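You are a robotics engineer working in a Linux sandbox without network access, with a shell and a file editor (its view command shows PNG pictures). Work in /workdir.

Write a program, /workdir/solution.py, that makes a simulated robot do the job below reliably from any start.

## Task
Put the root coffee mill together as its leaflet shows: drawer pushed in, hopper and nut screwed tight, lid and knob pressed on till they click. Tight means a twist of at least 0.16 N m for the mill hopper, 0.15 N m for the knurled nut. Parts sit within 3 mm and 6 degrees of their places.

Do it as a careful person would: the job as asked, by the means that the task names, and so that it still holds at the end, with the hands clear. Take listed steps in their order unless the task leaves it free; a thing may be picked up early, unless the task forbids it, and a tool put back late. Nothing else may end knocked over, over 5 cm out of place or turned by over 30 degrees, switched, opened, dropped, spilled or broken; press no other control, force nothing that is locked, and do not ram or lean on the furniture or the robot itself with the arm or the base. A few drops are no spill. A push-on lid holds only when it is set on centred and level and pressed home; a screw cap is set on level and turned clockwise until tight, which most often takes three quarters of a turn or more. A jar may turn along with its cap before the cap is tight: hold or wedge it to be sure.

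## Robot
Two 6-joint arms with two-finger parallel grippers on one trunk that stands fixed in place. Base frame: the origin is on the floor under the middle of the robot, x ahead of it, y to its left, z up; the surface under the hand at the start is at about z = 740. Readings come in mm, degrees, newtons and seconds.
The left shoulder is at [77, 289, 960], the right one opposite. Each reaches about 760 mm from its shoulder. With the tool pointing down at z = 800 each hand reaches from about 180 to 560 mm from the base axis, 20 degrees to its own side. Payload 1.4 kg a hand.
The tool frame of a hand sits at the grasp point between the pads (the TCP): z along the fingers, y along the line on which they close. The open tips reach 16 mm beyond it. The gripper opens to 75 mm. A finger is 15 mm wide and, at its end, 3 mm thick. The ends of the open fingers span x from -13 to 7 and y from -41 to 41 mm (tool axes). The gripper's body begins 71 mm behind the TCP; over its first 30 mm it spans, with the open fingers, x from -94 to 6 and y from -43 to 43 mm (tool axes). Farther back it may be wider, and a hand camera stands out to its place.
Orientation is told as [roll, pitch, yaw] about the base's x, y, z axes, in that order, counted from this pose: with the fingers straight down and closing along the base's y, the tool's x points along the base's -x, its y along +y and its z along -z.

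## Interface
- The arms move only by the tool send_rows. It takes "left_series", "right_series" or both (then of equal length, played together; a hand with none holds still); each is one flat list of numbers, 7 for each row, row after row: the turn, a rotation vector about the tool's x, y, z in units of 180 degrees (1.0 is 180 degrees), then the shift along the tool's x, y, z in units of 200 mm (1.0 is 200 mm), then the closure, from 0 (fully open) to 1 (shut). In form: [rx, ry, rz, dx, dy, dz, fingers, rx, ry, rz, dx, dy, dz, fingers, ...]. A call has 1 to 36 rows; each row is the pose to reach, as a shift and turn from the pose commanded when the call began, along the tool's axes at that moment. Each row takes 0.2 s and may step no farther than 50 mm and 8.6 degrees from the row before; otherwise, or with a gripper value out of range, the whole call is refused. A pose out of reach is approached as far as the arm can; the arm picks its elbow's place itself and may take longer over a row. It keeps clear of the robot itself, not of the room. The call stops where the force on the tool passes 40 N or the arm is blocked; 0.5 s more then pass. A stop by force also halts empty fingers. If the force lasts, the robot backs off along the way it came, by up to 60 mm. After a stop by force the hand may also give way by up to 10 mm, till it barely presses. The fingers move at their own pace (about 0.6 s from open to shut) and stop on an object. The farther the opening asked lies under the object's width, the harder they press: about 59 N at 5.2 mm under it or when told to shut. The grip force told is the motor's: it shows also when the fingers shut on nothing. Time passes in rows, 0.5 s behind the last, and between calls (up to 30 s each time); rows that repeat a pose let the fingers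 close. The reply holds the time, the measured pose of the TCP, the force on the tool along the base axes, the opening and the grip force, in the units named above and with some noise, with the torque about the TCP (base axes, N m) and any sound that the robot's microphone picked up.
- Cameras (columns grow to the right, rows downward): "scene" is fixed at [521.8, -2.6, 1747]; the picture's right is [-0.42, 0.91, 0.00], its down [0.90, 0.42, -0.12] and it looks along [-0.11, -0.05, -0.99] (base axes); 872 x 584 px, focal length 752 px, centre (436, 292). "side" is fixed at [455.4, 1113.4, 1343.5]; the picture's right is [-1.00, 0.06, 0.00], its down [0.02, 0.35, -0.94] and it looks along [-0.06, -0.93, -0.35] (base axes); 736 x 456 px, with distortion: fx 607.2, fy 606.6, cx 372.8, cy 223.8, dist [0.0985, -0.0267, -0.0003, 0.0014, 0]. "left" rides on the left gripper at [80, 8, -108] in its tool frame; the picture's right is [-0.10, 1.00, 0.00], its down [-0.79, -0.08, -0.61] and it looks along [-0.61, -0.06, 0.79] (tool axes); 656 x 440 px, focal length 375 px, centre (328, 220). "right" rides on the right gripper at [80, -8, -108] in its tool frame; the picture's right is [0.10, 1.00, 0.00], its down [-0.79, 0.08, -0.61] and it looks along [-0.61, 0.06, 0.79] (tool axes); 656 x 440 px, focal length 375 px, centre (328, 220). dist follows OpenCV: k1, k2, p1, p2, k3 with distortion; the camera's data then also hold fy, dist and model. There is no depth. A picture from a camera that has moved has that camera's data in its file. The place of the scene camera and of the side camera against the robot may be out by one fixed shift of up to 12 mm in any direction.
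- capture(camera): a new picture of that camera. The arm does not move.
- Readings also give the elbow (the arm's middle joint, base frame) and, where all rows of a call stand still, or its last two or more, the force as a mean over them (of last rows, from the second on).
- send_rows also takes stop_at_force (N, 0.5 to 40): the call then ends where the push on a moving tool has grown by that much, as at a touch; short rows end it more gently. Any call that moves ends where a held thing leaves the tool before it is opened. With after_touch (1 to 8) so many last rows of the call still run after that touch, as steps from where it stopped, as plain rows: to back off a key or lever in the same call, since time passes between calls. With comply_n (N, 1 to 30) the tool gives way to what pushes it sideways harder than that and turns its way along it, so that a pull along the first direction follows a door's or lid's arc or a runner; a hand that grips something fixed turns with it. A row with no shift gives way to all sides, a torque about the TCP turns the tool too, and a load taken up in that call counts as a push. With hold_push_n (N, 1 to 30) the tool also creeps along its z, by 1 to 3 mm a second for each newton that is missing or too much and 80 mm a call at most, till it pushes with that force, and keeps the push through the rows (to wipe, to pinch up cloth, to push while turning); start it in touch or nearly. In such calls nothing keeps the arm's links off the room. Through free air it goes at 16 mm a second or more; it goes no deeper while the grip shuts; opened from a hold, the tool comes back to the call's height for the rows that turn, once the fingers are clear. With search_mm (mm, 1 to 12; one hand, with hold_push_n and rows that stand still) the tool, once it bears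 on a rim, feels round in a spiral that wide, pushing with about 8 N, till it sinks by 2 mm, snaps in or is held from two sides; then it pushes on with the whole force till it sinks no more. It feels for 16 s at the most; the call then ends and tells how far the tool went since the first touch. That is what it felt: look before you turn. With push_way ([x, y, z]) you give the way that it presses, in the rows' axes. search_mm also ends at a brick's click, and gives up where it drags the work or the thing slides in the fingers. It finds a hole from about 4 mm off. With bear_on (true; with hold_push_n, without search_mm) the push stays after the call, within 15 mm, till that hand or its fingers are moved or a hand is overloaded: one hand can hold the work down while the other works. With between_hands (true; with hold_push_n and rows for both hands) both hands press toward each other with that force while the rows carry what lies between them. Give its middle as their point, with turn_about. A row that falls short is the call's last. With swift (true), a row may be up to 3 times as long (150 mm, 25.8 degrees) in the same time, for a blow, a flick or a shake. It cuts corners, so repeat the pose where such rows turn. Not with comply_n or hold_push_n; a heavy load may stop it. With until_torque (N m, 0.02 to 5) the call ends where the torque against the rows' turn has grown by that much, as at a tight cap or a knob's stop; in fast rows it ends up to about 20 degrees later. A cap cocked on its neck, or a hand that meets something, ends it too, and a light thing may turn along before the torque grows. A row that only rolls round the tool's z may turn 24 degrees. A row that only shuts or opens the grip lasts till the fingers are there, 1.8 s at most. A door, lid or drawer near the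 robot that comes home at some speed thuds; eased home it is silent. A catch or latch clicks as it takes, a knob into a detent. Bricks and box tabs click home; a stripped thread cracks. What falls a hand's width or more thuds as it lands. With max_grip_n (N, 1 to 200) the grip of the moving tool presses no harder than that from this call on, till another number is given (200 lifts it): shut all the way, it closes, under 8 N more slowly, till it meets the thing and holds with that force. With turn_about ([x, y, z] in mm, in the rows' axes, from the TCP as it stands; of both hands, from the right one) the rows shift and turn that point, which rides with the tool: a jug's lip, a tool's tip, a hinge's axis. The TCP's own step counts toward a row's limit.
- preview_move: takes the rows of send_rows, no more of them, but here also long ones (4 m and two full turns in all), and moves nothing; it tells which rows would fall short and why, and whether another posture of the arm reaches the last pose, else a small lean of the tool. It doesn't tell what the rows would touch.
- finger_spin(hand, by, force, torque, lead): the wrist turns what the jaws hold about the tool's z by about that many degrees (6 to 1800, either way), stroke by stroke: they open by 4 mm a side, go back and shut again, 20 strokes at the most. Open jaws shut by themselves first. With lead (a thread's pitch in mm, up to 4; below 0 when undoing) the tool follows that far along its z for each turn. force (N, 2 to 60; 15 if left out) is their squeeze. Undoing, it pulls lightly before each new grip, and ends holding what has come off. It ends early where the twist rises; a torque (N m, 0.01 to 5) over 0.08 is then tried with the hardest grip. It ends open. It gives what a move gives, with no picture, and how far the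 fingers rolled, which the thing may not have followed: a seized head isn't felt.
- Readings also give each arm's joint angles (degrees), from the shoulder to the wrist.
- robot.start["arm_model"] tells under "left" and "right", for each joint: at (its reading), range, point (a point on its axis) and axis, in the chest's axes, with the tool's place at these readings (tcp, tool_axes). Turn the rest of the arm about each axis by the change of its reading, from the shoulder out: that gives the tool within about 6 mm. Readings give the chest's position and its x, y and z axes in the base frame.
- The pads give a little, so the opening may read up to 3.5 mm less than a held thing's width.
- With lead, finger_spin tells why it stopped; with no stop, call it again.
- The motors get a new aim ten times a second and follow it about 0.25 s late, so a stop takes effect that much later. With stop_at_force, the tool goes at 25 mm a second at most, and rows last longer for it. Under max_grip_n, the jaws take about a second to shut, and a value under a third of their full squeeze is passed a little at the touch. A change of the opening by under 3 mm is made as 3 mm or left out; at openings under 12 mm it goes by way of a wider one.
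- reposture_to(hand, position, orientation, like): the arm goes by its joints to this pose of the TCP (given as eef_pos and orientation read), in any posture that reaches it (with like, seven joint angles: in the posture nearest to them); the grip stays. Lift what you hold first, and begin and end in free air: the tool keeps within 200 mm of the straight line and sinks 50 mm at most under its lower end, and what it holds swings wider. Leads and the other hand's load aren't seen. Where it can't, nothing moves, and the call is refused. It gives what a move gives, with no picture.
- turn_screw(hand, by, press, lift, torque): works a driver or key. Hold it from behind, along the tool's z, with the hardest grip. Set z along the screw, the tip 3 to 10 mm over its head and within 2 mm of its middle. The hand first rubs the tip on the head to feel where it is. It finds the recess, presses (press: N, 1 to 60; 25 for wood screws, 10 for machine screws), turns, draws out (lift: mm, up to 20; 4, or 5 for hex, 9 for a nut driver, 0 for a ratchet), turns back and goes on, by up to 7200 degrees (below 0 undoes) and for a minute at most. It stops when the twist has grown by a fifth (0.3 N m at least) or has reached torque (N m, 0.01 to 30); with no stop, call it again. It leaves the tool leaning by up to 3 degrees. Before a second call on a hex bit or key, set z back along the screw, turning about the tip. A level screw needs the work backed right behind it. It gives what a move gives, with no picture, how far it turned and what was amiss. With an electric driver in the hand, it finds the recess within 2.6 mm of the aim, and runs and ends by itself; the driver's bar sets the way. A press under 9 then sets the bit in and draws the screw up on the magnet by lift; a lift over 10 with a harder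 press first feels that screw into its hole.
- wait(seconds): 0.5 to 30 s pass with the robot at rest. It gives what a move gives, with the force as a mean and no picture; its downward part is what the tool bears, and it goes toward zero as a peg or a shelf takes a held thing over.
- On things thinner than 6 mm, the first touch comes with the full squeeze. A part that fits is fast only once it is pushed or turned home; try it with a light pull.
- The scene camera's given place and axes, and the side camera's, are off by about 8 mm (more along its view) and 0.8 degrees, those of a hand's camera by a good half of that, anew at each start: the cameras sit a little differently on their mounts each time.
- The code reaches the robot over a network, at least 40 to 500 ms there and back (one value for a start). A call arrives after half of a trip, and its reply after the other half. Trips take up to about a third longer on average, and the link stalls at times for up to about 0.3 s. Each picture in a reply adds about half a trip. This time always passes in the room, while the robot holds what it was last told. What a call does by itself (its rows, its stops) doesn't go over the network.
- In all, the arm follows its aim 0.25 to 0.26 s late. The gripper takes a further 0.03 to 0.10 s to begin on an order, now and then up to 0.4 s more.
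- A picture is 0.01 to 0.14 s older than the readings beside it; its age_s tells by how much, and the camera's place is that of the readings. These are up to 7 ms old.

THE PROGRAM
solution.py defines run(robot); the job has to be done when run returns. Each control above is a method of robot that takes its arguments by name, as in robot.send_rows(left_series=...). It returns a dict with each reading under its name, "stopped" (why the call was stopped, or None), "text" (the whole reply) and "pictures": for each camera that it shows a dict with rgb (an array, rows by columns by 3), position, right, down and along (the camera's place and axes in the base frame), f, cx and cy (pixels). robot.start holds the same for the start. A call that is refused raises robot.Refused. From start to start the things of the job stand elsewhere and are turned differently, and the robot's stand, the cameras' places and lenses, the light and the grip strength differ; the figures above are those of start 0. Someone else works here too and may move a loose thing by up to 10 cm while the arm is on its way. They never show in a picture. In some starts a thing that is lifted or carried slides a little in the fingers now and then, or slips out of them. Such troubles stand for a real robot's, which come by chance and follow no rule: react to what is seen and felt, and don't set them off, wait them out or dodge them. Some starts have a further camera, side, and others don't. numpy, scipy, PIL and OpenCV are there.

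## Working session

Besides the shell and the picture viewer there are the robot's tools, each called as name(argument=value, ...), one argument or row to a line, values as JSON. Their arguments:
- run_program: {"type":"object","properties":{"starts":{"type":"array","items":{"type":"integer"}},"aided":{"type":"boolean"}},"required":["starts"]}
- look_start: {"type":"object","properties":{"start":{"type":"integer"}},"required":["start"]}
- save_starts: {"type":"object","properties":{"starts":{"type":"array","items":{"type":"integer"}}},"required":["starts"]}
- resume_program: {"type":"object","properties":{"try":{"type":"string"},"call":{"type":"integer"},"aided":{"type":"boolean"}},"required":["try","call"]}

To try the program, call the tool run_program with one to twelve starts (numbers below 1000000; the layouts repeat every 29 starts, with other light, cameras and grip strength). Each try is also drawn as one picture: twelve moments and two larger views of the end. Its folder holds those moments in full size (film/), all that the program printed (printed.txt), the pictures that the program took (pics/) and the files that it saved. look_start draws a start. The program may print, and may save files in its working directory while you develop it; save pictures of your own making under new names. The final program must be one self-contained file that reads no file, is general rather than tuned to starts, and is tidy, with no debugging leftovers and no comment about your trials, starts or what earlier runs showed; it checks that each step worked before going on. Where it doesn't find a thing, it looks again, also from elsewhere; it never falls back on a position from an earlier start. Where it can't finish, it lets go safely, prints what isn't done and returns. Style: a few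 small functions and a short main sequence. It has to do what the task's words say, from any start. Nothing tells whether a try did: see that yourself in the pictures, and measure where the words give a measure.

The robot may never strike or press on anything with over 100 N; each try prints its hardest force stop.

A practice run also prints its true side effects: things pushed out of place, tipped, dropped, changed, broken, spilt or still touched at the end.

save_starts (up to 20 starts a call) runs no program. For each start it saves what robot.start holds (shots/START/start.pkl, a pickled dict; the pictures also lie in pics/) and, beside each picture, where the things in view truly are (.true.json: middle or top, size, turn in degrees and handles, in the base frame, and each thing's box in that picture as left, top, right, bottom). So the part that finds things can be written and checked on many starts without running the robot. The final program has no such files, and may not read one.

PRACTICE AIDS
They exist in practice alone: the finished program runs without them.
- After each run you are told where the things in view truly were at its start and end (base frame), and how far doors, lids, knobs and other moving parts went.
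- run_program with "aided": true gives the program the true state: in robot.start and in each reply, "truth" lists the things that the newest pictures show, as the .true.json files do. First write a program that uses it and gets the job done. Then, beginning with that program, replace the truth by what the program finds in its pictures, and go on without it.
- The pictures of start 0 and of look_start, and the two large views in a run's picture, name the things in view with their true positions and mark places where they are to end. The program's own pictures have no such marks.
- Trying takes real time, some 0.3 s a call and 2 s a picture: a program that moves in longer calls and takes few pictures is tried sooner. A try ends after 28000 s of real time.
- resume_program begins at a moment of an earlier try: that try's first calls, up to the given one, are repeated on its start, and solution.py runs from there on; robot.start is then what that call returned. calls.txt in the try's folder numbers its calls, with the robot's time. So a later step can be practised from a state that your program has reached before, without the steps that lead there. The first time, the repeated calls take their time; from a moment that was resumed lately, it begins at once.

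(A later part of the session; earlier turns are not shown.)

```bash
cd /workdir; ls; wc -l src/*.py dev/*.py /tmp/e*.py; for d in runs/022_start*; do echo $d; cat $d/dbg.txt; done
```

```text
dev
pics
runs
shots
solution.py
src
start0
   116 src/1_geometry.py
   190 src/2_shapes.py
   228 src/3_vision.py
   178 src/4_arm.py
   103 src/5_bench.py
   229 src/6_plan.py
   189 src/7_hands.py
    23 src/8_job.py
    58 dev/ba.py
    46 dev/fing.py
    43 dev/geo.py
    18 dev/kin.py
    50 dev/lib0.py
    73 dev/log.py
    29 dev/ov.py
    18 dev/rd.py
    40 dev/refine.py
  1256 dev/sol.py
    26 dev/tdet.py
    21 dev/tplan.py
    92 dev/vis.py
    36 /tmp/e0.py
    52 /tmp/e1.py
     4 /tmp/e2.py
    17 /tmp/e3.py
  3135 total
runs/022_start0
[1]   follow l 107 miss [-0.6 -0.6 -0.6] 
[2]   follow r 102 miss [-0.8 -0.1 -1.2] 
[3]   follow l 59 miss [-6.1 23.2 -2.4] 
[7] left 300 f [33 78 96 81 99 45] [ 30 105 133  96 105  35] nominal [ 35 112  95  85  75  55] droop [-324  451 -635  459  153  204]
[8]   follow l 44 miss [ -0.9 -10.6  -2.1] 
[12] left 450 f [ 24 187 225 155  95  50] [ 27 175 202 134 106  50] nominal [ 35 145  95  85  75  55] droop [ -361   802 -1339   827    92   189]
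[13]   follow l 26 miss [-0.3  3.6 -1.5] 
[17] left 580 f [ 24 203 228 164 106  65] [ 26 234 274 202 105  75] nominal [ 35 172  95  85  75  55] droop [ -375   832 -1465   900    24   205]
[18]   follow l 61 miss [-0.8  4.4 10.8] 
[19]   follow r 59 miss [ -6.4 -32.3  -1.8] 
[23] right 300 f [ 29 101 134 110 112  56] [ 20 121 159 120 113  56] nominal [ 35 112  95  85  75  55] droop [ 738  538 -695  477  222  236]
[24]   follow r 44 miss [ -6.2 -10.6  -3.6] 
[28] right 450 f [ 16 183 235 166 120  60] [ 20 162 209 150 115  50] nominal [ 35 144  95  85  75  55] droop [  657  1043 -1781  1020   230   241]
[29]   follow r 24 miss [-3.1  2.  -9.7] 
[33] right 580 f [ 21 232 280 207 120  65] [ 24 234 251 194 110  60] nominal [ 35 172  95  85  75  55] droop [  669  1183 -2151  1221   114   301]
[34]   follow r 58 miss [34.7 -5.5 44.9] 
runs/022_start3
[1]   follow l 56 miss [-0.5 -0.1 -0.8] 
[2]   follow r 82 miss [-1.2 -0.6  0.8] 
[3]   follow l 59 miss [-6.9 22.1 -1.7] 
[7] left 300 f [ 19  98 102  81 100  60] [ 23 112 123  95  99  65] nominal [ 35 112  95  85  75  55] droop [-315  486 -647  477  200  245]
[8]   follow l 44 miss [ -0.8 -11.3   2.5] 
[12] left 450 f [ 10 175 189 126  95  60] [ 15 178 180 131 100  60] nominal [ 35 145  95  85  75  55] droop [ -362   751 -1261   787   131   250]
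[13]   follow l 26 miss [ 1.2  3.7 -0.3] 
[17] left 580 f [ 27 164 164 132 101  85] [ 22 165 176 139 106  85] nominal [ 35 172  95  85  75  55] droop [ -362   723 -1194   779    38   276]
[18]   follow l 61 miss [-5.5  3.8  3.6] 
[19]   follow r 60 miss [ -4.1 -23.2  -4.1] 
[23] right 300 f [ 29  98 121  91 124  50] [ 34 116 129 100 114  70] nominal [ 35 112  95  85  75  55] droop [ 547  491 -646  487  226  230]
[24]   follow r 44 miss [ -4.6 -10.   -4.1] 
[28] right 450 f [ 38 197 227 155  99  80] [ 30 181 188 148 115  70] nominal [ 35 144  95  85  75  55] droop [  507   933 -1565   949   184   250]
[29]   follow r 25 miss [ -2.1   1.4 -10.9] 
[33] right 580 f [ 37 260 242 198 109  85] [ 40 252 236 167  90  80] nominal [ 35 172  95  85  75  55] droop [  482  1039 -1813  1099   117   309]
[34]   follow r 58 miss [31.1 -2.1 43.2] 
runs/022_start32
[1]   follow l 56 miss [-0.6  0.4  0.4] 
[2]   follow r 80 miss [-0.1  0.1 -0.7] 
[3]   follow l 60 miss [-7.3 30.3 -2.7] 
[7] left 300 f [ 17 116 131 104 106  45] [ 18 101 116  98 107  51] nominal [ 35 112  95  85  75  55] droop [-488  534 -686  484  203  249]
[8]   follow l 45 miss [ -0.3 -12.2  -0.3] 
[12] left 450 f [ 30 207 265 169  97  81] [ 22 203 229 146 101  75] nominal [ 35 145  95  85  75  55] droop [ -505   847 -1365   844   116   264]
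[13]   follow l 26 miss [-0.4  4.9 -1.9] 
[17] left 580 f [ 17 227 244 170 105  70] [  9 242 259 195 120  85] nominal [ 35 172  95  85  75  55] droop [ -534   835 -1390   845    26   284]
[18]   follow l 61 miss [-3.8  5.3  9.2] 
[19]   follow r 59 miss [ -6.5 -35.   -2.2] 
[23] right 300 f [ 35  98 107  85 115  55] [ 41 127 148 100 105  70] nominal [ 35 112  95  85  75  55] droop [ 751  558 -722  504  206  240]
[24]   follow r 45 miss [-6.  -9.  -4.8] 
[28] right 450 f [ 36 191 201 169 105  80] [ 41 205 239 186 105  80] nominal [ 35 144  95  85  75  55] droop [  656  1071 -1797  1058   229   241]
[29]   follow r 25 miss [-3.6  2.  -6.8] 
[33] right 580 f [ 35 251 272 222 105  95] [ 35 262 253 221 105  90] nominal [ 35 172  95  85  75  55] droop [  663  1240 -2223  1288   119   301]
[34]   follow r 58 miss [37.7 -4.7 41.9] 
runs/022_start4
[1]   follow l 105 miss [-0.7  0.   1. ] 
[2]   follow r 114 miss [-1.1 -0.  -0.9] 
[3]   follow l 60 miss [-5.  12.2 -4.4] 
[7] left 300 f [ 31 125 146  94 106  60] [ 33 109 126  91 107  65] nominal [ 35 112  95  85  75  55] droop [-124  449 -609  476  203  264]
[8]   follow l 44 miss [  0.5 -10.1  -0.2] 
[12] left 450 f [ 34 164 177 128 115  70] [ 35 179 207 128 110  70] nominal [ 35 145  95  85  75  55] droop [ -189   686 -1127   745   158   259]
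[13]   follow l 27 miss [0.8 3.3 2.3] 
[17] left 580 f [ 32 287 270 223 101  85] [ 38 281 260 224  96  85] nominal [ 35 172  95  85  75  55] droop [ -200   678 -1113   731    52   284]
[18]   follow l 61 miss [-11.5   2.5   0.7] 
[19]   follow r 59 miss [ -4.  -22.2  -2.4] 
[23] right 300 f [ 14 115 129 110 104  70] [ 23 104 114 107 109  70] nominal [ 35 112  95  85  75  55] droop [ 570  489 -655  480  207  259]
[24]   follow r 44 miss [ -5.5 -12.5  -2.8] 
[28] right 450 f [ 15 192 253 181 105  80] [ 20 207 269 190 100  85] nominal [ 35 144  95  85  75  55] droop [  508   941 -1606   954   188   254]
[29]   follow r 25 miss [-2.6  1.9 -1.9] 
[33] right 580 f [ 23 259 269 209 105  95] [ 30 249 244 191  95  90] nominal [ 35 172  95  85  75  55] droop [  500  1047 -1849  1098   104   300]
[34]   follow r 58 miss [32.4 -3.5 37.7] 
runs/022_start5
[1]   follow l 121 miss [-0.3  0.2  0.7] 
[2]   follow r 78 miss [-0.2 -0.5 -1.9] 
[3]   follow l 60 miss [-6.3 32.2 -3.1] 
[7] left 300 f [  8 121 145 104 119  45] [ 24  93 108  89 104  50] nominal [ 35 111  95  85  75  55] droop [-487  576 -751  522  214  260]
[8]   follow l 45 miss [ -1.6 -14.7  -3.6] 
[12] left 450 f [ 16 191 221 148 120  65] [ 14 186 221 138 125  65] nominal [ 35 145  95  85  75  55] droop [ -521   894 -1425   890   126   265]
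[13]   follow l 26 miss [-0.7  4.3  0.5] 
[17] left 580 f [ 16 265 239 200 120  70] [ 27 243 226 182 101  85] nominal [ 35 172  95  85  75  55] droop [ -539  1009 -1646  1021    29   275]
[18]   follow l 61 miss [-3.1  5.8 12.8] 
[19]   follow r 60 miss [ -5.2 -22.   -1.2] 
[23] right 300 f [ 18 117 137 101 104  55] [ 22 119 138 104  98  65] nominal [ 35 112  95  85  75  55] droop [ 581  514 -686  500  217  254]
[24]   follow r 44 miss [ -5.7 -12.1   1.7] 
[28] right 450 f [ 32 186 239 155 106  80] [ 36 202 239 169  90  80] nominal [ 35 144  95  85  75  55] droop [  505   953 -1636   957   209   260]
[29]   follow r 25 miss [-0.9  1.3 -9.5] 
[33] right 580 f [ 32 220 179 186  99  75] [ 39 244 247 198  85  75] nominal [ 35 172  95  85  75  55] droop [  494  1019 -1740  1056   112   324]
[34]   follow r 58 miss [31.  -3.1 37.1] 
runs/022_start6
[1]   follow l 117 miss [-0.7 -0.7  1.1] 
[2]   follow r 87 miss [-0.7  0.5 -0.7] 
[3]   follow l 59 miss [-4.5 23.6 -3.9] 
[7] left 300 f [ 16  93 111  85  98  64] [ 18  96 110  88  94  80] nominal [ 35 112  95  85  75  55] droop [-319  486 -635  474  206  250]
[8]   follow l 44 miss [ -1.2 -12.8   1.2] 
[12] left 450 f [ 17 167 182 122  96  90] [ 28 205 234 162  86  85] nominal [ 35 145  95  85  75  55] droop [ -362   751 -1213   772   127   245]
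[13]   follow l 27 miss [ 0.9  4.5 -5.3] 
[17] left 580 f [ 19 214 239 177 100  90] [ 25 214 244 172  90  95] nominal [ 35 172  95  85  75  55] droop [ -376   782 -1311   835    54   276]
[18]   follow l 61 miss [-6.4  3.8  6.1] 
[19]   follow r 59 miss [ -5.8 -24.7  -2.6] 
[23] right 300 f [ 18 104 114  87 116  55] [  7 117 135  87 111  35] nominal [ 35 112  95  85  75  55] droop [ 575  481 -635  484  210  275]
[24]   follow r 44 miss [ -4.4 -10.4  -1.1] 
[28] right 450 f [ 30 224 244 188 100  60] [ 32 208 223 174  96  75] nominal [ 35 144  95  85  75  55] droop [  490   931 -1545   953   206   235]
[29]   follow r 25 miss [-0.8  2.1 -5.2] 
[33] right 580 f [ 28 203 204 159  99  70] [ 31 186 179 131  94  75] nominal [ 35 172  95  85  75  55] droop [  487   966 -1717  1029    96   305]
[34]   follow r 58 miss [30.9 -3.3 34.8] 
```

```bash
cd /workdir; cat src/1_geometry.py src/2_shapes.py
```

```text
"""Assembles the root coffee mill.

The scene camera finds the mill and its parts. The hand cameras fit edge models of them, which
also tells how far each arm truly is from its readings. Lengths are in mm, angles in degrees.
"""
from dataclasses import dataclass, field

import cv2
import numpy as np
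from numpy.linalg import inv, norm
from scipy.spatial.transform import Rotation

TABLE = 740.0


class Trouble(Exception):
    """A step did not work."""


# ---------------------------------------------------------------- frames and kinematics

def shift(x=0.0, y=0.0, z=0.0):
    """4x4 translation; takes arrays too."""
    xyz = np.stack(np.broadcast_arrays(x, y, z), -1)
    pose = np.tile(np.eye(4), xyz.shape[:-1] + (1, 1))
    pose[..., :3, 3] = xyz
    return pose


def spin(axis, angle):
    """4x4 rotation about 'x', 'y' or 'z'; takes an array of angles too."""
    i, j = {'x': (1, 2), 'y': (2, 0), 'z': (0, 1)}[axis]
    angle = np.radians(angle)
    pose = np.tile(np.eye(4), angle.shape + (1, 1))
    pose[..., i, i] = pose[..., j, j] = np.cos(angle)
    pose[..., j, i], pose[..., i, j] = np.sin(angle), -np.sin(angle)
    return pose


def from_vector(vector):
    """Pose from a shift and a rotation vector."""
    pose = shift(*vector[:3])
    pose[:3, :3] = Rotation.from_rotvec(vector[3:], degrees=True).as_matrix()
    return pose


def to_vector(pose):
    return np.concatenate([pose[..., :3, 3], Rotation.from_matrix(pose[..., :3, :3]).as_rotvec(degrees=True)], -1)


def difference(goal, pose):
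    """Shift and turn from a pose to a goal, in base axes."""
    return np.concatenate([(goal - pose)[..., :3, 3], to_vector(goal @ inv(pose))[..., 3:]], -1)


def apply(pose, points):
    return np.asarray(points) @ np.swapaxes(pose[..., :3, :3], -1, -2) + pose[..., None, :3, 3]


def upright(x, y, z=TABLE, yaw=0.0):
    return shift(x, y, z) @ spin('z', yaw)


def bearing(vector):
    return np.degrees(np.arctan2(vector[..., 1], vector[..., 0]))


def yaw_of(pose):
    return bearing(pose[..., :2, 0])


def tilt_of(pose):
    return np.degrees(np.arccos(np.clip(pose[2, 2], -1, 1)))


def wrap(angle, period=360):
    return (angle + period / 2) % period - period / 2


DOWN = spin('y', 180)
SHOULDER = {'left': np.array([60.0, 300.0, 960.0]), 'right': np.array([60.0, -300.0, 960.0])}
UPPER_ARM, FOREARM, STRAIGHT_ELBOW = 264.0, np.hypot(245, 60), 13.76
WRIST, WRIST_TO_TCP = 74.1, shift(44, 0, 166.2)
JOINT_LOW = np.array([-140, -80, STRAIGHT_ELBOW + 5, -87, -87, -117])
JOINT_HIGH = np.array([140, 115, 170, 87, 87, 117])


def forward(side, q):
    """TCP pose at these six joint angles."""
    q = np.moveaxis(q, -1, 0)
    return (shift(*SHOULDER[side]) @ spin('z', q[0]) @ shift(20) @ spin('y', q[1]) @ shift(z=UPPER_ARM)
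            @ spin('y', q[2] - 90) @ shift(245, 0, 60) @ spin('y', q[3] - 90) @ shift(z=-WRIST)
            @ spin('x', q[4]) @ spin('z', -q[5]) @ DOWN @ WRIST_TO_TCP)


def inverse(side, pose):
    """Joint angles for TCP poses; an elbow under STRAIGHT_ELBOW tells how far a pose is out of reach."""
    wrist = (pose @ inv(WRIST_TO_TCP))[..., :3, 3] - SHOULDER[side]
    base = bearing(wrist)
    local = spin('z', -base) @ pose
    lean = np.arctan2(local[..., 0, 2], -local[..., 2, 2])
    out = norm(wrist[..., :2], axis=-1) - 20 - WRIST * np.sin(lean)
    up = wrist[..., 2] + WRIST * np.cos(lean)
    cosine = (out ** 2 + up ** 2 - UPPER_ARM ** 2 - FOREARM ** 2) / (2 * UPPER_ARM * FOREARM)
    bend = np.arccos(np.clip(cosine, -1, 1))
    shoulder = np.degrees(np.arctan2(out, up) - np.arctan2(FOREARM * np.sin(bend), UPPER_ARM + FOREARM * np.cos(bend)))
    elbow = np.degrees(bend) + STRAIGHT_ELBOW - 100 * np.maximum(cosine - 1, 0)
    hand = spin('y', np.degrees(lean)) @ local
    return np.stack([base, shoulder, elbow, 180 - shoulder - elbow - np.degrees(lean),
                     np.degrees(np.arcsin(np.clip(local[..., 1, 2], -1, 1))),
                     np.degrees(np.arctan2(hand[..., 0, 1], -hand[..., 0, 0]))], -1)


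def room_to_limits(q):
    return np.minimum(q - JOINT_LOW, JOINT_HIGH - q).min(-1)


# ---------------------------------------------------------------- shapes of the things

@dataclass
class Box:
    colour: str
    x: tuple
    y: tuple
    z: tuple

    def corners(self):
        return np.array([(x, y, z) for x in self.x for y in self.y for z in self.z], float)

    def hides(self, points, rays):
        low, high = np.array([self.x, self.y, self.z]).T
        a, b = (low + 0.12 - points) / rays, (high - 0.12 - points) / rays
        return np.maximum(np.minimum(a, b).max(1), 0) < np.minimum(np.maximum(a, b).min(1), 1)

    def holds(self, points):
        low, high = np.array([self.x, self.y, self.z]).T
        return ((points > low) & (points < high)).all(1)

    def distance(self, points):
        low, high = np.array([self.x, self.y, self.z]).T
        return signed_distance(np.maximum(low - points, points - high))

    def edges(self, eye):
        corners = self.corners()
        return [line(corners[i], corners[i | bit]) for bit in (1, 2, 4) for i in range(8) if not i & bit]


@dataclass
class Round:
    """A cylinder, tube or cone about z. rims names its sharp circles: b(ottom), t(op), h(ole)."""
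    colour: str
    z: tuple
    radius: tuple
    rims: str = ''
    hole: float = 0.0
    x: float = 0.0

    def corners(self):
        return np.vstack([circle(r, z, self.x, 24)[:, :3] for r, z in zip(self.radius, self.z)])

    def hides(self, points, rays):
        flat, along = points[:, :2] - (self.x, 0), rays[:, :2]
        a, b = ((z - points[:, 2]) / rays[:, 2] for z in (self.z[0] + 0.12, self.z[1] - 0.12))
        enter, leave = np.maximum(np.minimum(a, b), 0), np.minimum(np.maximum(a, b), 1)
        nearest = np.clip(-(flat * along).sum(1) / (along ** 2).sum(1), enter, np.maximum(enter, leave))
        hit, widest = False, 0
        for t in (nearest, enter, leave):
            radius = norm(flat + along * t[:, None], axis=1)
            hit |= radius < np.interp(points[:, 2] + t * rays[:, 2], self.z, self.radius) - 0.2
            widest = np.maximum(widest, radius)
        return (enter < leave) & hit & (widest > self.hole + 0.12)

    def distance(self, points):
        x, y, z = points.T
        return signed_distance(np.c_[np.hypot(x - self.x, y) - max(self.radius),
                                     np.maximum(self.z[0] - z, z - self.z[1])])

    def edges(self, eye):
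        (z0, z1), (r0, r1) = self.z, self.radius
        rims = {'b': (r0, z0), 't': (r1, z1), 'h': (self.hole, z1)}
        found = [circle(*rims[rim], self.x) for rim in self.rims]
        cosine = (r0 + (r1 - r0) * (eye[2] - z0) / (z1 - z0)) / np.hypot(eye[0] - self.x, eye[1])
        for sign in (-1, 1) if abs(cosine) < 1 else ():
            angle = np.arctan2(eye[1], eye[0] - self.x) + sign * np.arccos(cosine)
            ends = [(self.x + r * np.cos(angle), r * np.sin(angle), z) for r, z in zip(self.radius, self.z)]
            found.append(line(*ends))
        return found


@dataclass
class Placed:
    """A whole shape as one solid of a larger shape."""
    shape: list
    pose: np.ndarray

    def hides(self, points, rays):
        return hidden(points, (points + rays)[0], [(self.shape, self.pose)])

    def edges(self, eye):
        edges = outline(self.shape, apply(inv(self.pose), [eye])[0])
        return [np.c_[apply(self.pose, edges[:, :3]), edges[:, 3:] @ self.pose[:3, :3].T]]


def signed_distance(beyond):
    return norm(np.maximum(beyond, 0), axis=1) + np.minimum(beyond.max(1), 0)


def corners_of(shape):
    return np.vstack([solid.corners() for solid in shape])


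def line(a, b, step=1.5):
    """Points along a line, each with its direction."""
    a, b = np.array(a, float), np.array(b, float)
    count = max(2, int(norm(b - a) / step))
    points = a + np.outer((np.arange(count) + 0.5) / count, b - a)
    return np.c_[points, np.tile((b - a) / norm(b - a), (count, 1))]


def circle(radius, z, x=0.0, count=None):
    angle = np.linspace(0, 2 * np.pi, count or int(4.5 * radius + 8), endpoint=False)
    cos, sin = np.cos(angle), np.sin(angle)
    return np.c_[x + radius * cos, radius * sin, z + 0 * cos, -sin, cos, 0 * cos]


def lathe(colour, profile):
    """A smooth body from (z, radius) pairs."""
    return [Round(colour, (z0, z1), (r0, r1), 'b' if z0 == 0 else '')
            for (z0, r0), (z1, r1) in zip(profile, profile[1:])]


def hidden(points, eye, things):
    """Which points the (shape, pose) pairs hide from the eye."""
    result = np.zeros(len(points), bool)
    for shape, pose in things:
        local = apply(inv(pose), points)
        rays = apply(inv(pose), [eye]) - local + 1e-7
        for solid in shape:
            result |= solid.hides(local, rays)
    return result


def outline(shape, eye):
    """Edge points of a shape with their directions; seams between flush boxes are left out."""
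    boxes = [solid for solid in shape if isinstance(solid, Box)]
    found = [edge for solid in shape if not isinstance(solid, Box) for edge in solid.edges(eye)]
    if boxes:
        edges = np.vstack([edge for box in boxes for edge in box.edges(eye)])
        a, b = np.roll(edges[:, 3:], 1, 1) * 0.05, np.roll(edges[:, 3:], 2, 1) * 0.05
        filled = sum(np.any([box.holds(edges[:, :3] + step) for box in boxes], 0).astype(int)
                     for step in (a + b, a - b, b - a, -a - b))
        found.append(edges[filled % 2 == 1])
    return np.vstack(found)


BODY = [Box('wood', (-53.9, 53.9), (-53.9, 53.9), (0, 7.6)), Box('wood', (-44, 44), (-26, 26), (7.6, 11.2)),
        Box('wood', (-44, 44), (-44, -26), (7.6, 70.4)), Box('wood', (-44, 44), (26, 44), (7.6, 70.4)),
        Box('wood', (-44, -34), (-26, 26), (11.2, 45.2)), Box('wood', (-44, 44), (-26, 26), (45.2, 70.4)),
        Box('wood', (44, 44.2), (-25.3, 25.3), (52, 63.7)), Box('wood', (-50, 50), (-50, 50), (70.4, 80)),
        Round('steel', (80, 87.9), (23.05, 23.05), 'th', 19.2)]
LUGS = [Box('iron', (-11, 11), (-75, -53), (0, 2)), Box('iron', (-11, 11), (53, 75), (0, 2))]
BLOCK = [Box('wood', (-28, 28), (-28, 28), (0, 16.7))]
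LEAFLET, LEAFLET_LEAN = [Box('paper', (-150, 0), (-210, 210), (0, 320))], spin('y', -34)
SHELF = [Box('dark', (-80, 160), (-410, 410), (TABLE, 893))]
SHAPES = {
    'drawer': [Box('wood', (-49, 25.2), (-25, -21.5), (0, 30)), Box('wood', (-49, 25.2), (21.5, 25), (0, 30)),
               Box('wood', (-49, -45.2), (-21.5, 21.5), (0, 30)), Box('wood', (-45.2, 25.2), (-21.5, 21.5), (0, 3.5)),
               Box('wood', (25.2, 31.7), (-29, 29), (0, 35.6)), Round('gold', (13, 23), (6.5, 6.5), x=42)],
    'spindle': [Round('steel', (0, 16.4), (4, 4), 'b'), Round('steel', (16.4, 34), (12.3, 7.3), 'bt'),
                Round('steel', (34, 89.3), (6, 6), 'bt'), Box('steel', (-3.6, 3.6), (-3.6, 3.6), (89.3, 95.4)),
                Round('steel', (96.2, 102.3), (2.9, 2.9), 'b'), Round('steel', (102.3, 103.5), (2.9, 2), 't')],
    'burr': [Round('iron', (0, 16), (18.9, 18.9), 'bth', 14.9)],
    'hopper': [Round('red', (0, 50), (29, 29), 'bth', 26)],
    'lid': [Round('iron', (0, 5), (25.5, 25.5), 'b'), Round('iron', (5, 8.8), (29, 29), 'bt', 6.3),
            Round('iron', (8.8, 17.8), (13, 13), 'bth', 6.3)],
    'spacer': [Round('steel', (0, 9), (11.1, 11.1), 'bth', 7)],
    'crank': [Box('iron', (-10, -3.9), (-10, 10), (0, 7.8)), Box('iron', (3.9, 10), (-10, 10), (0, 7.8)),
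              Box('iron', (-3.9, 3.9), (-10, -3.9), (0, 7.8)), Box('iron', (-3.9, 3.9), (3.9, 10), (0, 7.8)),
              Box('iron', (10, 74), (-6.1, 6.1), (0, 7.3)), Round('steel', (7.3, 25), (3, 3), 't', x=65.5)],
    'nut': [Round('gold', (0, 10.8), (12.4, 12.4), 'bt')] + lathe('gold', [(10.8, 8.3), (14, 6.5), (17, 1.5)]),
    'knob': lathe('red', [(0, 8.6), (9, 11.4), (18, 12.3), (23, 11.8), (27, 7.7), (29, 1)]),
}

# One finger as the hand camera sees it, in tool axes, y counted from its pad.
FINGER = np.array([(-46, 2, -30), (-7.9, -0.3, 13.1), (4.6, 0.3, 16.2), (6, 2.6, 15.3), (5.9, 7.5, -11.8),
                   (6.2, 23.2, -50.3), (6.2, 24, -70), (6.2, 0, -70), (-60, 0, -45)])
RAIL = np.array([(x, y, z) for x in (7, -10) for y in (-70, 70) for z in (-56, -90)])
MOUNT = {side: shift(79.85, 7.95 * sign, -108.2) @ spin('z', 90 + 5.6 * sign) @ spin('x', -37.72)
         for side, sign in (('left', 1), ('right', -1))}


def fingers(gap):
    return [(FINGER + (0, gap / 2, 0)) * (1, sign, 1) for sign in (-1, 1)]


def hand_points(gap, mount):
    """Points on the hand in tool axes, and the room that each needs."""
    levels = np.array([-15, -7, 2, 12, 22, 32, 42, 52])
    front, thick = np.interp(levels, (-15, 30, 52), (-9, -47, -92)), np.interp(levels, (-15, 12, 52), (3.5, 7.5, 24))
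    finger = [(x, sign * (gap / 2 + y), -z) for z, far, outer in zip(levels, front, thick) for sign in (-1, 1)
              for x in np.linspace(6, far, int(3 - far / 14)) for y in (0, outer)]
    palm = [(x, y, -71) for x in np.linspace(-94, 6, 7) for y in np.linspace(-45, 45, 7)]
    wrist = [circle(radius, z, -44, 12)[:, :3] for radius, z in ((45, -100), (35, -140), (50, -190), (50, -240))]
    camera = apply(mount, Box('dark', (-11, 11), (-11, 11), (-24, -2)).corners())
    points = np.vstack([finger, palm, *wrist, camera, [(x, 0, -114) for x in range(0, 80, 15)]])
    return points, np.where(np.arange(len(points)) < len(finger), 1.0, 4.0)
```

```bash
cd /workdir; cat src/3_vision.py
```

```text
# ---------------------------------------------------------------- pictures

# log red/blue, log green/blue and log brightness against the table's paint, and their spread
COLOURS = {'table': ((0, 0, -0.1), (0.07, 0.05, 0.4)), 'dark': ((0.1, 0.03, -1.2), (0.25, 0.15, 0.4)),
           'iron': ((0.24, 0.08, -0.4), (0.08, 0.05, 0.35)), 'steel': ((0.26, 0.1, 0.5), (0.13, 0.07, 0.35)),
           'wood': ((0.64, 0.29, -0.2), (0.16, 0.09, 0.5)), 'red': ((0.95, 0.1, -0.5), (0.3, 0.09, 0.6)),
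           'gold': ((1.15, 0.76, -0.1), (0.35, 0.22, 0.6))}


class View:
    """A picture with its camera's pose; blind marks the pixels that the hand itself covers."""

    def __init__(self, picture, pose=None):
        self.rgb = np.asarray(picture['rgb'], np.float32)
        self.focal, self.centre = picture['f'], np.array([picture['cx'], picture['cy']]) - 0.5
        self.pose = pose
        if pose is None:
            self.pose = shift(*picture['position'])
            self.pose[:3, :3] = np.array([picture['right'], picture['down'], picture['along']]).T
        self.blind = np.zeros(self.rgb.shape[:2], np.uint8)
        self._slopes, self._colours = {}, None

    def pixels(self, points):
        local = apply(inv(self.pose), points)
        return local[..., :2] / np.maximum(local[..., 2:], 10) * self.focal + self.centre

    def on_level(self, pixels, z):
        rays = np.c_[(pixels - self.centre) / self.focal, np.ones(len(pixels))] @ self.pose[:3, :3].T
        return self.pose[:3, 3] + rays * (z - self.pose[2, 3]) / rays[:, 2:]

    def sample(self, image, pixels, outside=0):
        maps = pixels.astype(np.float32).reshape(len(pixels), -1, 2)
        return cv2.remap(image, maps, None, cv2.INTER_LINEAR, borderValue=outside)

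    def sees(self, points):
        return self.sample(self.blind, self.pixels(points), outside=1)[:, 0] == 0

    def contrast(self, pixels, normals, blur=0.7):
        """Slope of the colours across an edge: all of it, and its excess over the slope along the edge."""
        if blur not in self._slopes:
            smooth = cv2.GaussianBlur(np.sqrt(self.rgb + 8), (0, 0), blur)
            self._slopes[blur] = [cv2.Scharr(smooth, -1, i, 1 - i) * blur / 22 for i in (1, 0)]
        gx, gy = (self.sample(slope, pixels) for slope in self._slopes[blur])
        nx, ny = normals.T.astype(np.float32)[:, :, None, None]
        across, along = norm(gx * nx + gy * ny, axis=2), norm(gx * ny - gy * nx, axis=2)
        return across, np.maximum(across - along, 0)

    def colours(self):
        """For each colour, how likely each pixel shows it."""
        if self._colours is None:
            log = np.log(cv2.GaussianBlur(self.rgb, (0, 0), 0.8) + 6)
            tone = np.dstack([log[..., 0] - log[..., 2], log[..., 1] - log[..., 2], log.mean(2)])
            lit = tone[tone[..., 2] > np.percentile(tone[..., 2], 20)][::7]
            paint = np.percentile(lit, 6, axis=0)
            for _ in range(4):
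                paint = np.median(lit[abs(lit[:, 0] - paint[0]) < 0.07], axis=0)
            odds = {name: np.exp(-0.5 * (((tone - paint - mean) / spread) ** 2).sum(2)).astype(np.float32)
                    for name, (mean, spread) in COLOURS.items()}
            total = sum(odds.values()) + 0.005
            self._colours = {name: odd / total for name, odd in odds.items()}
        return self._colours


class HandView(View):
    """A picture of a hand camera. What lies between the pads is hidden only by the fronts of the fingers."""

    def __init__(self, picture, mount, gap):
        super().__init__(picture, mount)
        self.mount, self.gap, self.fronts = mount, gap, self.blind.copy()
        for points in [*fingers(gap), RAIL]:
            fill(self.blind, self.pixels(points), 1)
            fill(self.fronts, self.pixels(points[points[:, 0] > 0]), 1)
        self.blind, self.fronts = (cv2.dilate(mask, np.ones((size, size), np.uint8))
                                   for mask, size in ((self.blind, 7), (self.fronts, 5)))

    def sees(self, points):
        between = abs(apply(self.mount @ inv(self.pose), points)[:, 1]) < self.gap / 2
        return super().sees(points) | between & (self.sample(self.fronts, self.pixels(points), outside=1)[:, 0] == 0)


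def fill(image, pixels, value):
    hull = cv2.convexHull(np.round(np.clip(pixels, -2000, 3000) * 16).astype(np.int32))
    cv2.fillConvexPoly(image, hull, value, shift=4)


def paint(view, shape, pose, image, corner=(0, 0)):
    """Draws a shape into an image as numbers of colours, counted from 1."""
    names = list(COLOURS)
    for solid in shape:
        fill(image, view.pixels(apply(pose, solid.corners())) - corner, 1 + names.index(solid.colour))
        if 'h' in getattr(solid, 'rims', '') and solid.colour != 'red':
            hole = circle(solid.hole * 0.85, solid.z[1])[:, :3]
            fill(image, view.pixels(apply(pose, hole)) - corner, 1 + names.index('dark'))


def likeness(view, shape, pose, slack):
    """How well the colours of a shape on the table match near this pose: (score, better pose)."""
    scale = view.focal / norm(pose[:3, 3] - view.pose[:3, 3])
    pixels = view.pixels(apply(pose, corners_of(shape)))
    rim, slack = int(7 * scale) + 1, int(slack * scale) + 1
    low, high = np.floor(pixels.min(0)).astype(int) - rim, np.ceil(pixels.max(0)).astype(int) + rim
    if (high - low).max() > 700:
        return 0.0, pose
    drawn = np.zeros((high - low)[::-1], np.uint8)
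    paint(view, shape, pose, drawn, low)
    around = cv2.distanceTransform((drawn == 0).astype(np.uint8), cv2.DIST_L2, 3)
    window = np.dstack(np.meshgrid(*(np.arange(a - slack, b + slack) for a, b in zip(low, high))))
    known = 1 - view.sample(view.blind, window, outside=1).astype(np.float32)
    colours = view.colours()

    def share(image, region):
        image = known * view.sample(image, window) + 0.4 * (1 - known)
        return cv2.matchTemplate(image, region.astype(np.float32), cv2.TM_CCORR) / region.sum()

    regions = {name: drawn == 1 + i for i, name in enumerate(COLOURS) if (drawn == 1 + i).any()}
    weights = {name: np.sqrt(region.sum()) for name, region in regions.items()}
    images = {**colours, 'dark': colours['dark'] + 0.6 * (colours['table'] + colours['iron']),
              'iron': colours['iron'] + 0.5 * colours['dark']}
    inside = sum(weights[name] * share(images[name], region) for name, region in regions.items())
    main = max(weights, key=weights.get)
    outside = share(colours['table'] + 0.5 * (1 - colours['table'] - colours[main]), (around > 1) & (around < rim))
    _, score, _, best = cv2.minMaxLoc(inside / sum(weights.values()) * outside)
    middle = apply(pose, [(0, 0, shape[-1].z[1] / 2)])
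    moved = view.on_level(view.pixels(middle) + best - slack, middle[0, 2]) - middle
    return score, shift(*moved[0]) @ pose


def search(view, shape, near, radius, period, claimed=0):
    """Poses of a shape on the table by its colours, best first. period: its symmetry in yaw, 0 if round."""
    corners = corners_of(shape)
    size, middle = np.sort(np.ptp(corners[:, :2], axis=0)), (corners.min(0) + corners.max(0)) / 2
    steps = np.arange(-radius, radius + 1, 2.0)
    grid = np.dstack([*np.meshgrid(near[0] + steps, near[1] + steps), np.full((len(steps),) * 2, TABLE + middle[2])])
    colours, pixels = view.colours(), view.pixels(grid)
    wanted = view.sample(colours[shape[0].colour] * ((view.blind | claimed) == 0), pixels)
    table = view.sample(colours['table'], pixels)
    response = cv2.GaussianBlur(wanted, (0, 0), size[0] / 7) * cv2.GaussianBlur(table, (0, 0), size[1] / 3)
    peaks = (response == cv2.dilate(response, np.ones((11, 11)))) & (response > 0.02)
    found = []
    for x, y, _ in grid[peaks][np.argsort(-response[peaks])[:14]]:
        starts = [upright(x, y, yaw=yaw) @ shift(-middle[0]) for yaw in range(0, period or 1, 15)]
        found.append(max((likeness(view, shape, pose, size[1] / 3 + 4) for pose in starts), key=lambda f: f[0]))
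    found = sorted(found, key=lambda f: -f[0])[:4]
    for step in (7, 3):
        turns = [spin('z', yaw) for yaw in ((-step, 0, step) if period else (0,))]
        found = [max((likeness(view, shape, pose @ turn, 6) for turn in turns), key=lambda f: f[0])
                 for _, pose in found]
    return sorted(found, key=lambda f: -f[0])


@dataclass
class Fit:
    pose: np.ndarray
    certainty: np.ndarray    # information matrix of a small move in the thing's own axes
    support: float           # share of its visible edge points that the picture confirms
    count: int               # number of visible edge points


def edges_in_view(view, shape, pose, others):
    eye = view.pose[:3, 3]
    edges = shape if isinstance(shape, np.ndarray) else outline(shape, apply(inv(pose), [eye])[0])
    points = apply(pose, edges[:, :3])
    solids = [] if isinstance(shape, np.ndarray) else [(shape, pose)]
    return edges[view.sees(points) & ~hidden(points, eye, solids + list(others))]


def project_edges(view, edges, pose):
    """Pixels and normals of edge points, and how the pixels follow a small move of the thing."""
    pixels = view.pixels(apply(pose, edges[:, :3]))
    along = view.pixels(apply(pose, edges[:, :3] + 0.1 * edges[:, 3:])) - pixels
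    normals = along[:, ::-1] * (1, -1) / (norm(along, axis=1, keepdims=True) + 1e-9)
    moved = [view.pixels(apply(pose @ from_vector(0.01 * step), edges[:, :3])) for step in np.eye(6)]
    return pixels, normals, np.stack([(m - pixels) / 0.01 for m in moved], -1)


def nearest_edges(view, pixels, normals, width):
    """Distance to the likeliest edge along each normal, and its weight."""
    offsets = np.arange(-width - 1, width + 1.1, 0.5)
    slope, strength = view.contrast(pixels[:, None] + normals[:, None] * offsets[:, None], normals)
    peak = (slope[:, 1:-1] >= slope[:, :-2]) & (slope[:, 1:-1] > slope[:, 2:])
    strength = strength[:, 1:-1] * peak
    best = (strength / (strength + 0.25) * np.exp(-0.5 * (offsets[1:-1] / (0.6 * width)) ** 2)).argmax(1)
    rows = np.arange(len(best))
    left, top, right = (slope[rows, best + i] for i in range(3))
    distance = offsets[best + 1] + 0.25 * np.clip((right - left) / np.maximum(2 * top - left - right, 1e-6), -1, 1)
    strength = strength[rows, best] ** 2
    return distance, strength / (strength + 0.015) / (1 + (distance / max(0.6, width / 4)) ** 2) ** 1.5


def rough_fit(view, edges, pose, doubt):
    """Random search within the doubt for the move that lays most edge points on edges."""
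    random = np.random.default_rng(0)
    pixels, normals, follow = project_edges(view, edges[::len(edges) // 160 + 1], pose)
    mean, cover = np.zeros(6), doubt
    for blur in (3, 3, 1.5, 1.5, 1.5, 0.7):
        moves = np.vstack([mean, random.multivariate_normal(mean, cover, 1200)])
        strength = view.contrast(pixels[:, None] + np.einsum('nik,mk->nmi', follow, moves), normals, blur)[1]
        score = (strength / (strength + 0.2)).mean(0) - 0.003 * (moves @ inv(doubt) * moves).sum(1)
        best = moves[np.argsort(-score)[:30]]
        mean, cover = best[:5].mean(0), np.cov(best.T) + 0.1 * cover
    return pose @ from_vector(best[0])


def spread(*sigmas):
    return np.diag(np.square(sigmas, dtype=float))


def fit(view, shape, guess, doubt, others=()):
    """Lays a shape's edges on the picture; doubt is the covariance of the guess in its own axes."""
    best = Fit(guess, np.zeros((6, 6)), 0.0, 0)
    prior = inv(doubt)
    edges = edges_in_view(view, shape, guess, others)
    for pose in (guess, rough_fit(view, edges, guess, doubt)) if len(edges) > 12 else ():
        for step, width in enumerate((5, 4, 4, 3, 3, 2, 2, 2, 2)):
            if step % 3 == 0:
                edges = edges_in_view(view, shape, pose, others)
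            if len(edges) <= 12:
                break
            pixels, normals, follow = project_edges(view, edges, pose)
            distance, weight = nearest_edges(view, pixels, normals, width)
            rows = np.einsum('ni,nik->nk', normals, follow)
            certainty = rows.T @ (rows * weight[:, None])
            pull = rows.T @ (weight * distance) + prior @ to_vector(inv(pose) @ guess)
            pose = pose @ from_vector(np.linalg.solve(certainty + prior, pull))
        else:
            best = max(best, Fit(pose, certainty, weight.mean(), len(edges)), key=lambda f: f.support)
    return best
```

```bash
cd /workdir; cat src/4_arm.py
```

```text
# ---------------------------------------------------------------- the arms

ROW_LIMIT = np.array([45.0, 8.0])
STIFFNESS = np.array([80, 80, 80, 10, 10, 10.0])    # N m per radian
# How far the arm may be from its readings: six joint offsets and the shift of its base.
ERROR_SPREAD = np.array([2, 2, 2, 2, 2, 2, 15, 15, 3.0])


def jacobian(function, x):
    """How a pose follows the entries of x, in base axes."""
    return difference(function(x + 1e-3 * np.eye(len(x))), function(x)).T / 1e-3


def step_sizes(poses):
    """Length and turn of each step of a path."""
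    steps = to_vector(inv(poses[:-1]) @ poses[1:])
    return np.c_[norm(steps[:, :3], axis=1), norm(steps[:, 3:], axis=1)]


def resample(path, marks, places):
    return np.stack([np.interp(places, marks, joint) for joint in path.T], -1)


class Arm:
    """An arm with its readings, the estimate of its errors, and moves that make up for its friction."""

    def __init__(self, robot, side):
        self.robot, self.side = robot, side
        self.errors, self.doubt = np.zeros(len(ERROR_SPREAD)), np.diag(ERROR_SPREAD ** 2)
        self.closure, self.mount = 0.0, MOUNT[side]
        self.read(robot.start)
        self.seen_at = self.command = self.q
        self.droop, self.droop_doubt = np.zeros(6), 0.1

    def read(self, reply):
        side = self.side
        sign = 1 if side == 'right' else -1
        q = np.delete(reply[side + '_joint angles'], 2) * (sign, 1, 1, 1, -sign, sign) + (0, 0, 0, 0, 90 * sign, 0)
        follow = jacobian(lambda angles: forward(side, angles), q)[:3]
        missing = reply[side + '_eef_pos'] - forward(side, q)[:3, 3]
        self.q = q + follow.T @ np.linalg.solve(follow @ follow.T + np.eye(3), missing)
        self.gap, self.force = reply[side + '_finger_gap'], np.array(reply[side + '_contact_force'])
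        self.reply = reply

    def pose_at(self, q, errors=None):
        """True TCP pose at these joint readings."""
        errors = self.errors if errors is None else errors
        return shift(*errors[..., 6:9].T) @ forward(self.side, q + errors[..., :6])

    def joints_for(self, poses):
        return inverse(self.side, shift(*-self.errors[6:9]) @ poses) - self.errors[:6]

    @property
    def pose(self):
        return self.pose_at(self.q)

    def play(self, aims, **options):
        """Commands joint angles, one row each unless they lie too far apart."""
        aims = np.vstack([self.command, aims])
        marks = np.r_[0, np.cumsum(np.ceil((step_sizes(forward(self.side, aims)) / ROW_LIMIT).max(1) + 1e-6))]
        poses = forward(self.side, resample(aims, marks, np.arange(marks[-1] + 1)))
        self.command = aims[-1]
        for first in range(0, len(poses) - 1, 36):
            moves = to_vector(inv(poses[first]) @ poses[first + 1:first + 37])
            rows = np.c_[moves[:, 3:] / 180, moves[:, :3] / 200, np.full(len(moves), self.closure)]
            self.read(self.robot.send_rows(**{self.side + '_series': rows.ravel().tolist()}, **options))
            if self.reply['stopped']:
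                self.command, self.droop_doubt = self.q + self.droop, 9.0
                break

    def tremor(self, rows):
        """A fading to and fro of the command, about as wide as the joints' friction, which keeps them from sticking."""
        reach = norm(self.pose[:2, 3] - SHOULDER[self.side][:2])
        fading = np.interp(np.arange(rows), (rows - 13, rows - 2, rows - 1), (1.3, 0.9, 0))
        signs = (-1.0) ** (np.arange(rows)[::-1] + 1 >> 1)
        return np.outer(fading * signs, (0.35, 0.5 + 0.0021 * reach, -0.95, 0.85, 0.75, 0.55))

    def follow(self, path, speed=30.0, free=True):
        """Follows joint angles at so many mm a row. A move that ends free shows how far the arm droops."""
        start = self.command - self.droop
        path = np.vstack([start, path])
        path = resample(path, np.arange(len(path)), np.linspace(0, len(path) - 1, 4 * len(path) - 3))
        marks = np.r_[0, np.cumsum((step_sizes(forward(self.side, path)) / (speed, speed / 4.5)).max(1) + 1e-6)]
        count = int(marks[-1]) + 2
        pace = np.r_[np.minimum(np.minimum(np.arange(count), np.arange(count)[::-1]) + 1, 3), np.zeros(12)]
        aims = resample(path, marks, marks[-1] * np.cumsum(pace) / pace.sum()) + self.droop
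        rows = len(aims) if speed < 15 else 13
        aims[-rows:] += self.tremor(rows)
        self.play(aims)
        if self.reply['stopped']:
            raise Trouble(f'the {self.side} arm was stopped: {self.reply["stopped"]}')
        self.droop_doubt += 0.07 ** 2 + (0.02 * abs(path[-1] - start).max()) ** 2
        if free:
            self.droop_doubt += max(np.mean((path[-1] - self.q) ** 2) - 0.3 ** 2, 0)
            share = self.droop_doubt / (self.droop_doubt + 0.1 ** 2)
            self.droop = self.droop + share * (path[-1] - self.q)
            self.droop_doubt *= 1 - share

    def move(self, goal, point=np.eye(4), speed=8.0, free=True):
        """Moves a frame on the tool straight to a goal."""
        start = self.pose @ point
        way = to_vector(inv(start) @ goal)
        poses = np.array([start @ from_vector(way * share) for share in np.linspace(0.2, 1, 5)])
        path = self.joints_for(poses @ inv(point))
        if room_to_limits(path[-1]) < -3:
            raise Trouble(f'a pose is out of reach of the {self.side} arm')
        self.follow(path, speed, free)

    def is_at(self, goal, point, within):
        """Whether a frame on the tool is at a goal: sideways, in height and in angle."""
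        error = difference(goal, self.pose @ point)
        return norm(error[:2]) < within[0] and abs(error[2]) < within[1] and norm(error[3:]) < within[2]

    def settle(self, goal, point=np.eye(4), within=(0.6, 2.0, 1.0), tries=4):
        droop = self.droop
        for count in range(tries):
            if not self.is_at(goal, point, within):
                self.move(goal, point)
            if count and not self.is_at(goal, point, (4, 4.5, 4)):
                self.droop = droop
                raise Trouble(f'the {self.side} hand is held up')

    def preload(self, force, point=np.eye(4)):
        """How far the command must lie beyond the joints for a frame on the tool to push with a force."""
        levers = jacobian(lambda q: self.pose_at(q) @ point, self.q)[:3] * np.degrees(1e-3)
        return np.degrees(force @ levers / STIFFNESS)

    def relax(self):
        """Takes the strain out of a hand that is in touch."""
        self.play(np.linspace(self.command, self.q + self.droop, 4)[1:])

    def set_gap(self, gap, **options):
        self.closure = float(np.clip(1 - gap / 75, 0, 1))
        self.play([self.command] * 2, **options)

    def look(self):
        """A picture of the hand camera, placed by the present estimate."""
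        view = HandView(self.robot.capture(camera=self.side)['pictures'][self.side], self.mount, self.gap)
        view.pose = self.pose @ self.mount
        return view

    def calibrate_camera(self):
        """Finds how the camera sits on the hand from the outline of the fingers."""
        view = View(self.robot.capture(camera=self.side)['pictures'][self.side], MOUNT[self.side])
        edges = np.vstack([line(a, b) for finger in fingers(self.gap) for a, b in zip(finger[:5], finger[1:6])])
        found = fit(view, edges, np.eye(4), spread(4.5, 3, 5.5, 0.25, 0.25, 0.25))
        self.mount = inv(found.pose) @ MOUNT[self.side]
        return found.support

    def appearance(self, pose):
        """How a thing at this pose seems to move with each of the arm's errors."""
        moved = self.pose @ inv(self.pose_at(self.q, self.errors + 1e-3 * np.eye(len(self.errors)))) @ pose
        return to_vector(inv(pose) @ moved).T / 1e-3

    def observe(self, view, shape, pose, freedom, others=(), guess=None, least=0.3):
        """Fits a thing that is at this pose but for its freedom, and corrects the errors, the view and that pose.

        Returns None if the picture does not confirm the thing.
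        """
        travelled, self.seen_at = min(abs(self.q - self.seen_at).max(), 60), self.q
        self.doubt[:6, :6] += np.eye(6) * (0.07 ** 2 + (0.01 * travelled) ** 2)
        follow = self.appearance(pose)
        doubt = follow @ self.doubt @ follow.T + freedom
        found = fit(view, shape, pose if guess is None else guess, doubt, others)
        if found.support < least:
            return None
        in_tool, start, offset = inv(self.pose) @ found.pose, self.errors, np.zeros(6)
        noise = inv(found.certainty / 3 + 1e-4 * np.eye(6))
        for _ in range(3):
            follow, now = self.appearance(pose), pose @ from_vector(offset)
            gain = inv(follow @ self.doubt @ follow.T + freedom + noise)
            miss = to_vector(inv(now) @ self.pose @ in_tool) + follow @ (self.errors - start) + offset
            self.errors, offset = start + self.doubt @ follow.T @ gain @ miss, freedom @ gain @ miss
        self.doubt -= self.doubt @ follow.T @ gain @ follow @ self.doubt
        view.pose = self.pose @ self.mount
        return pose @ from_vector(offset)
```

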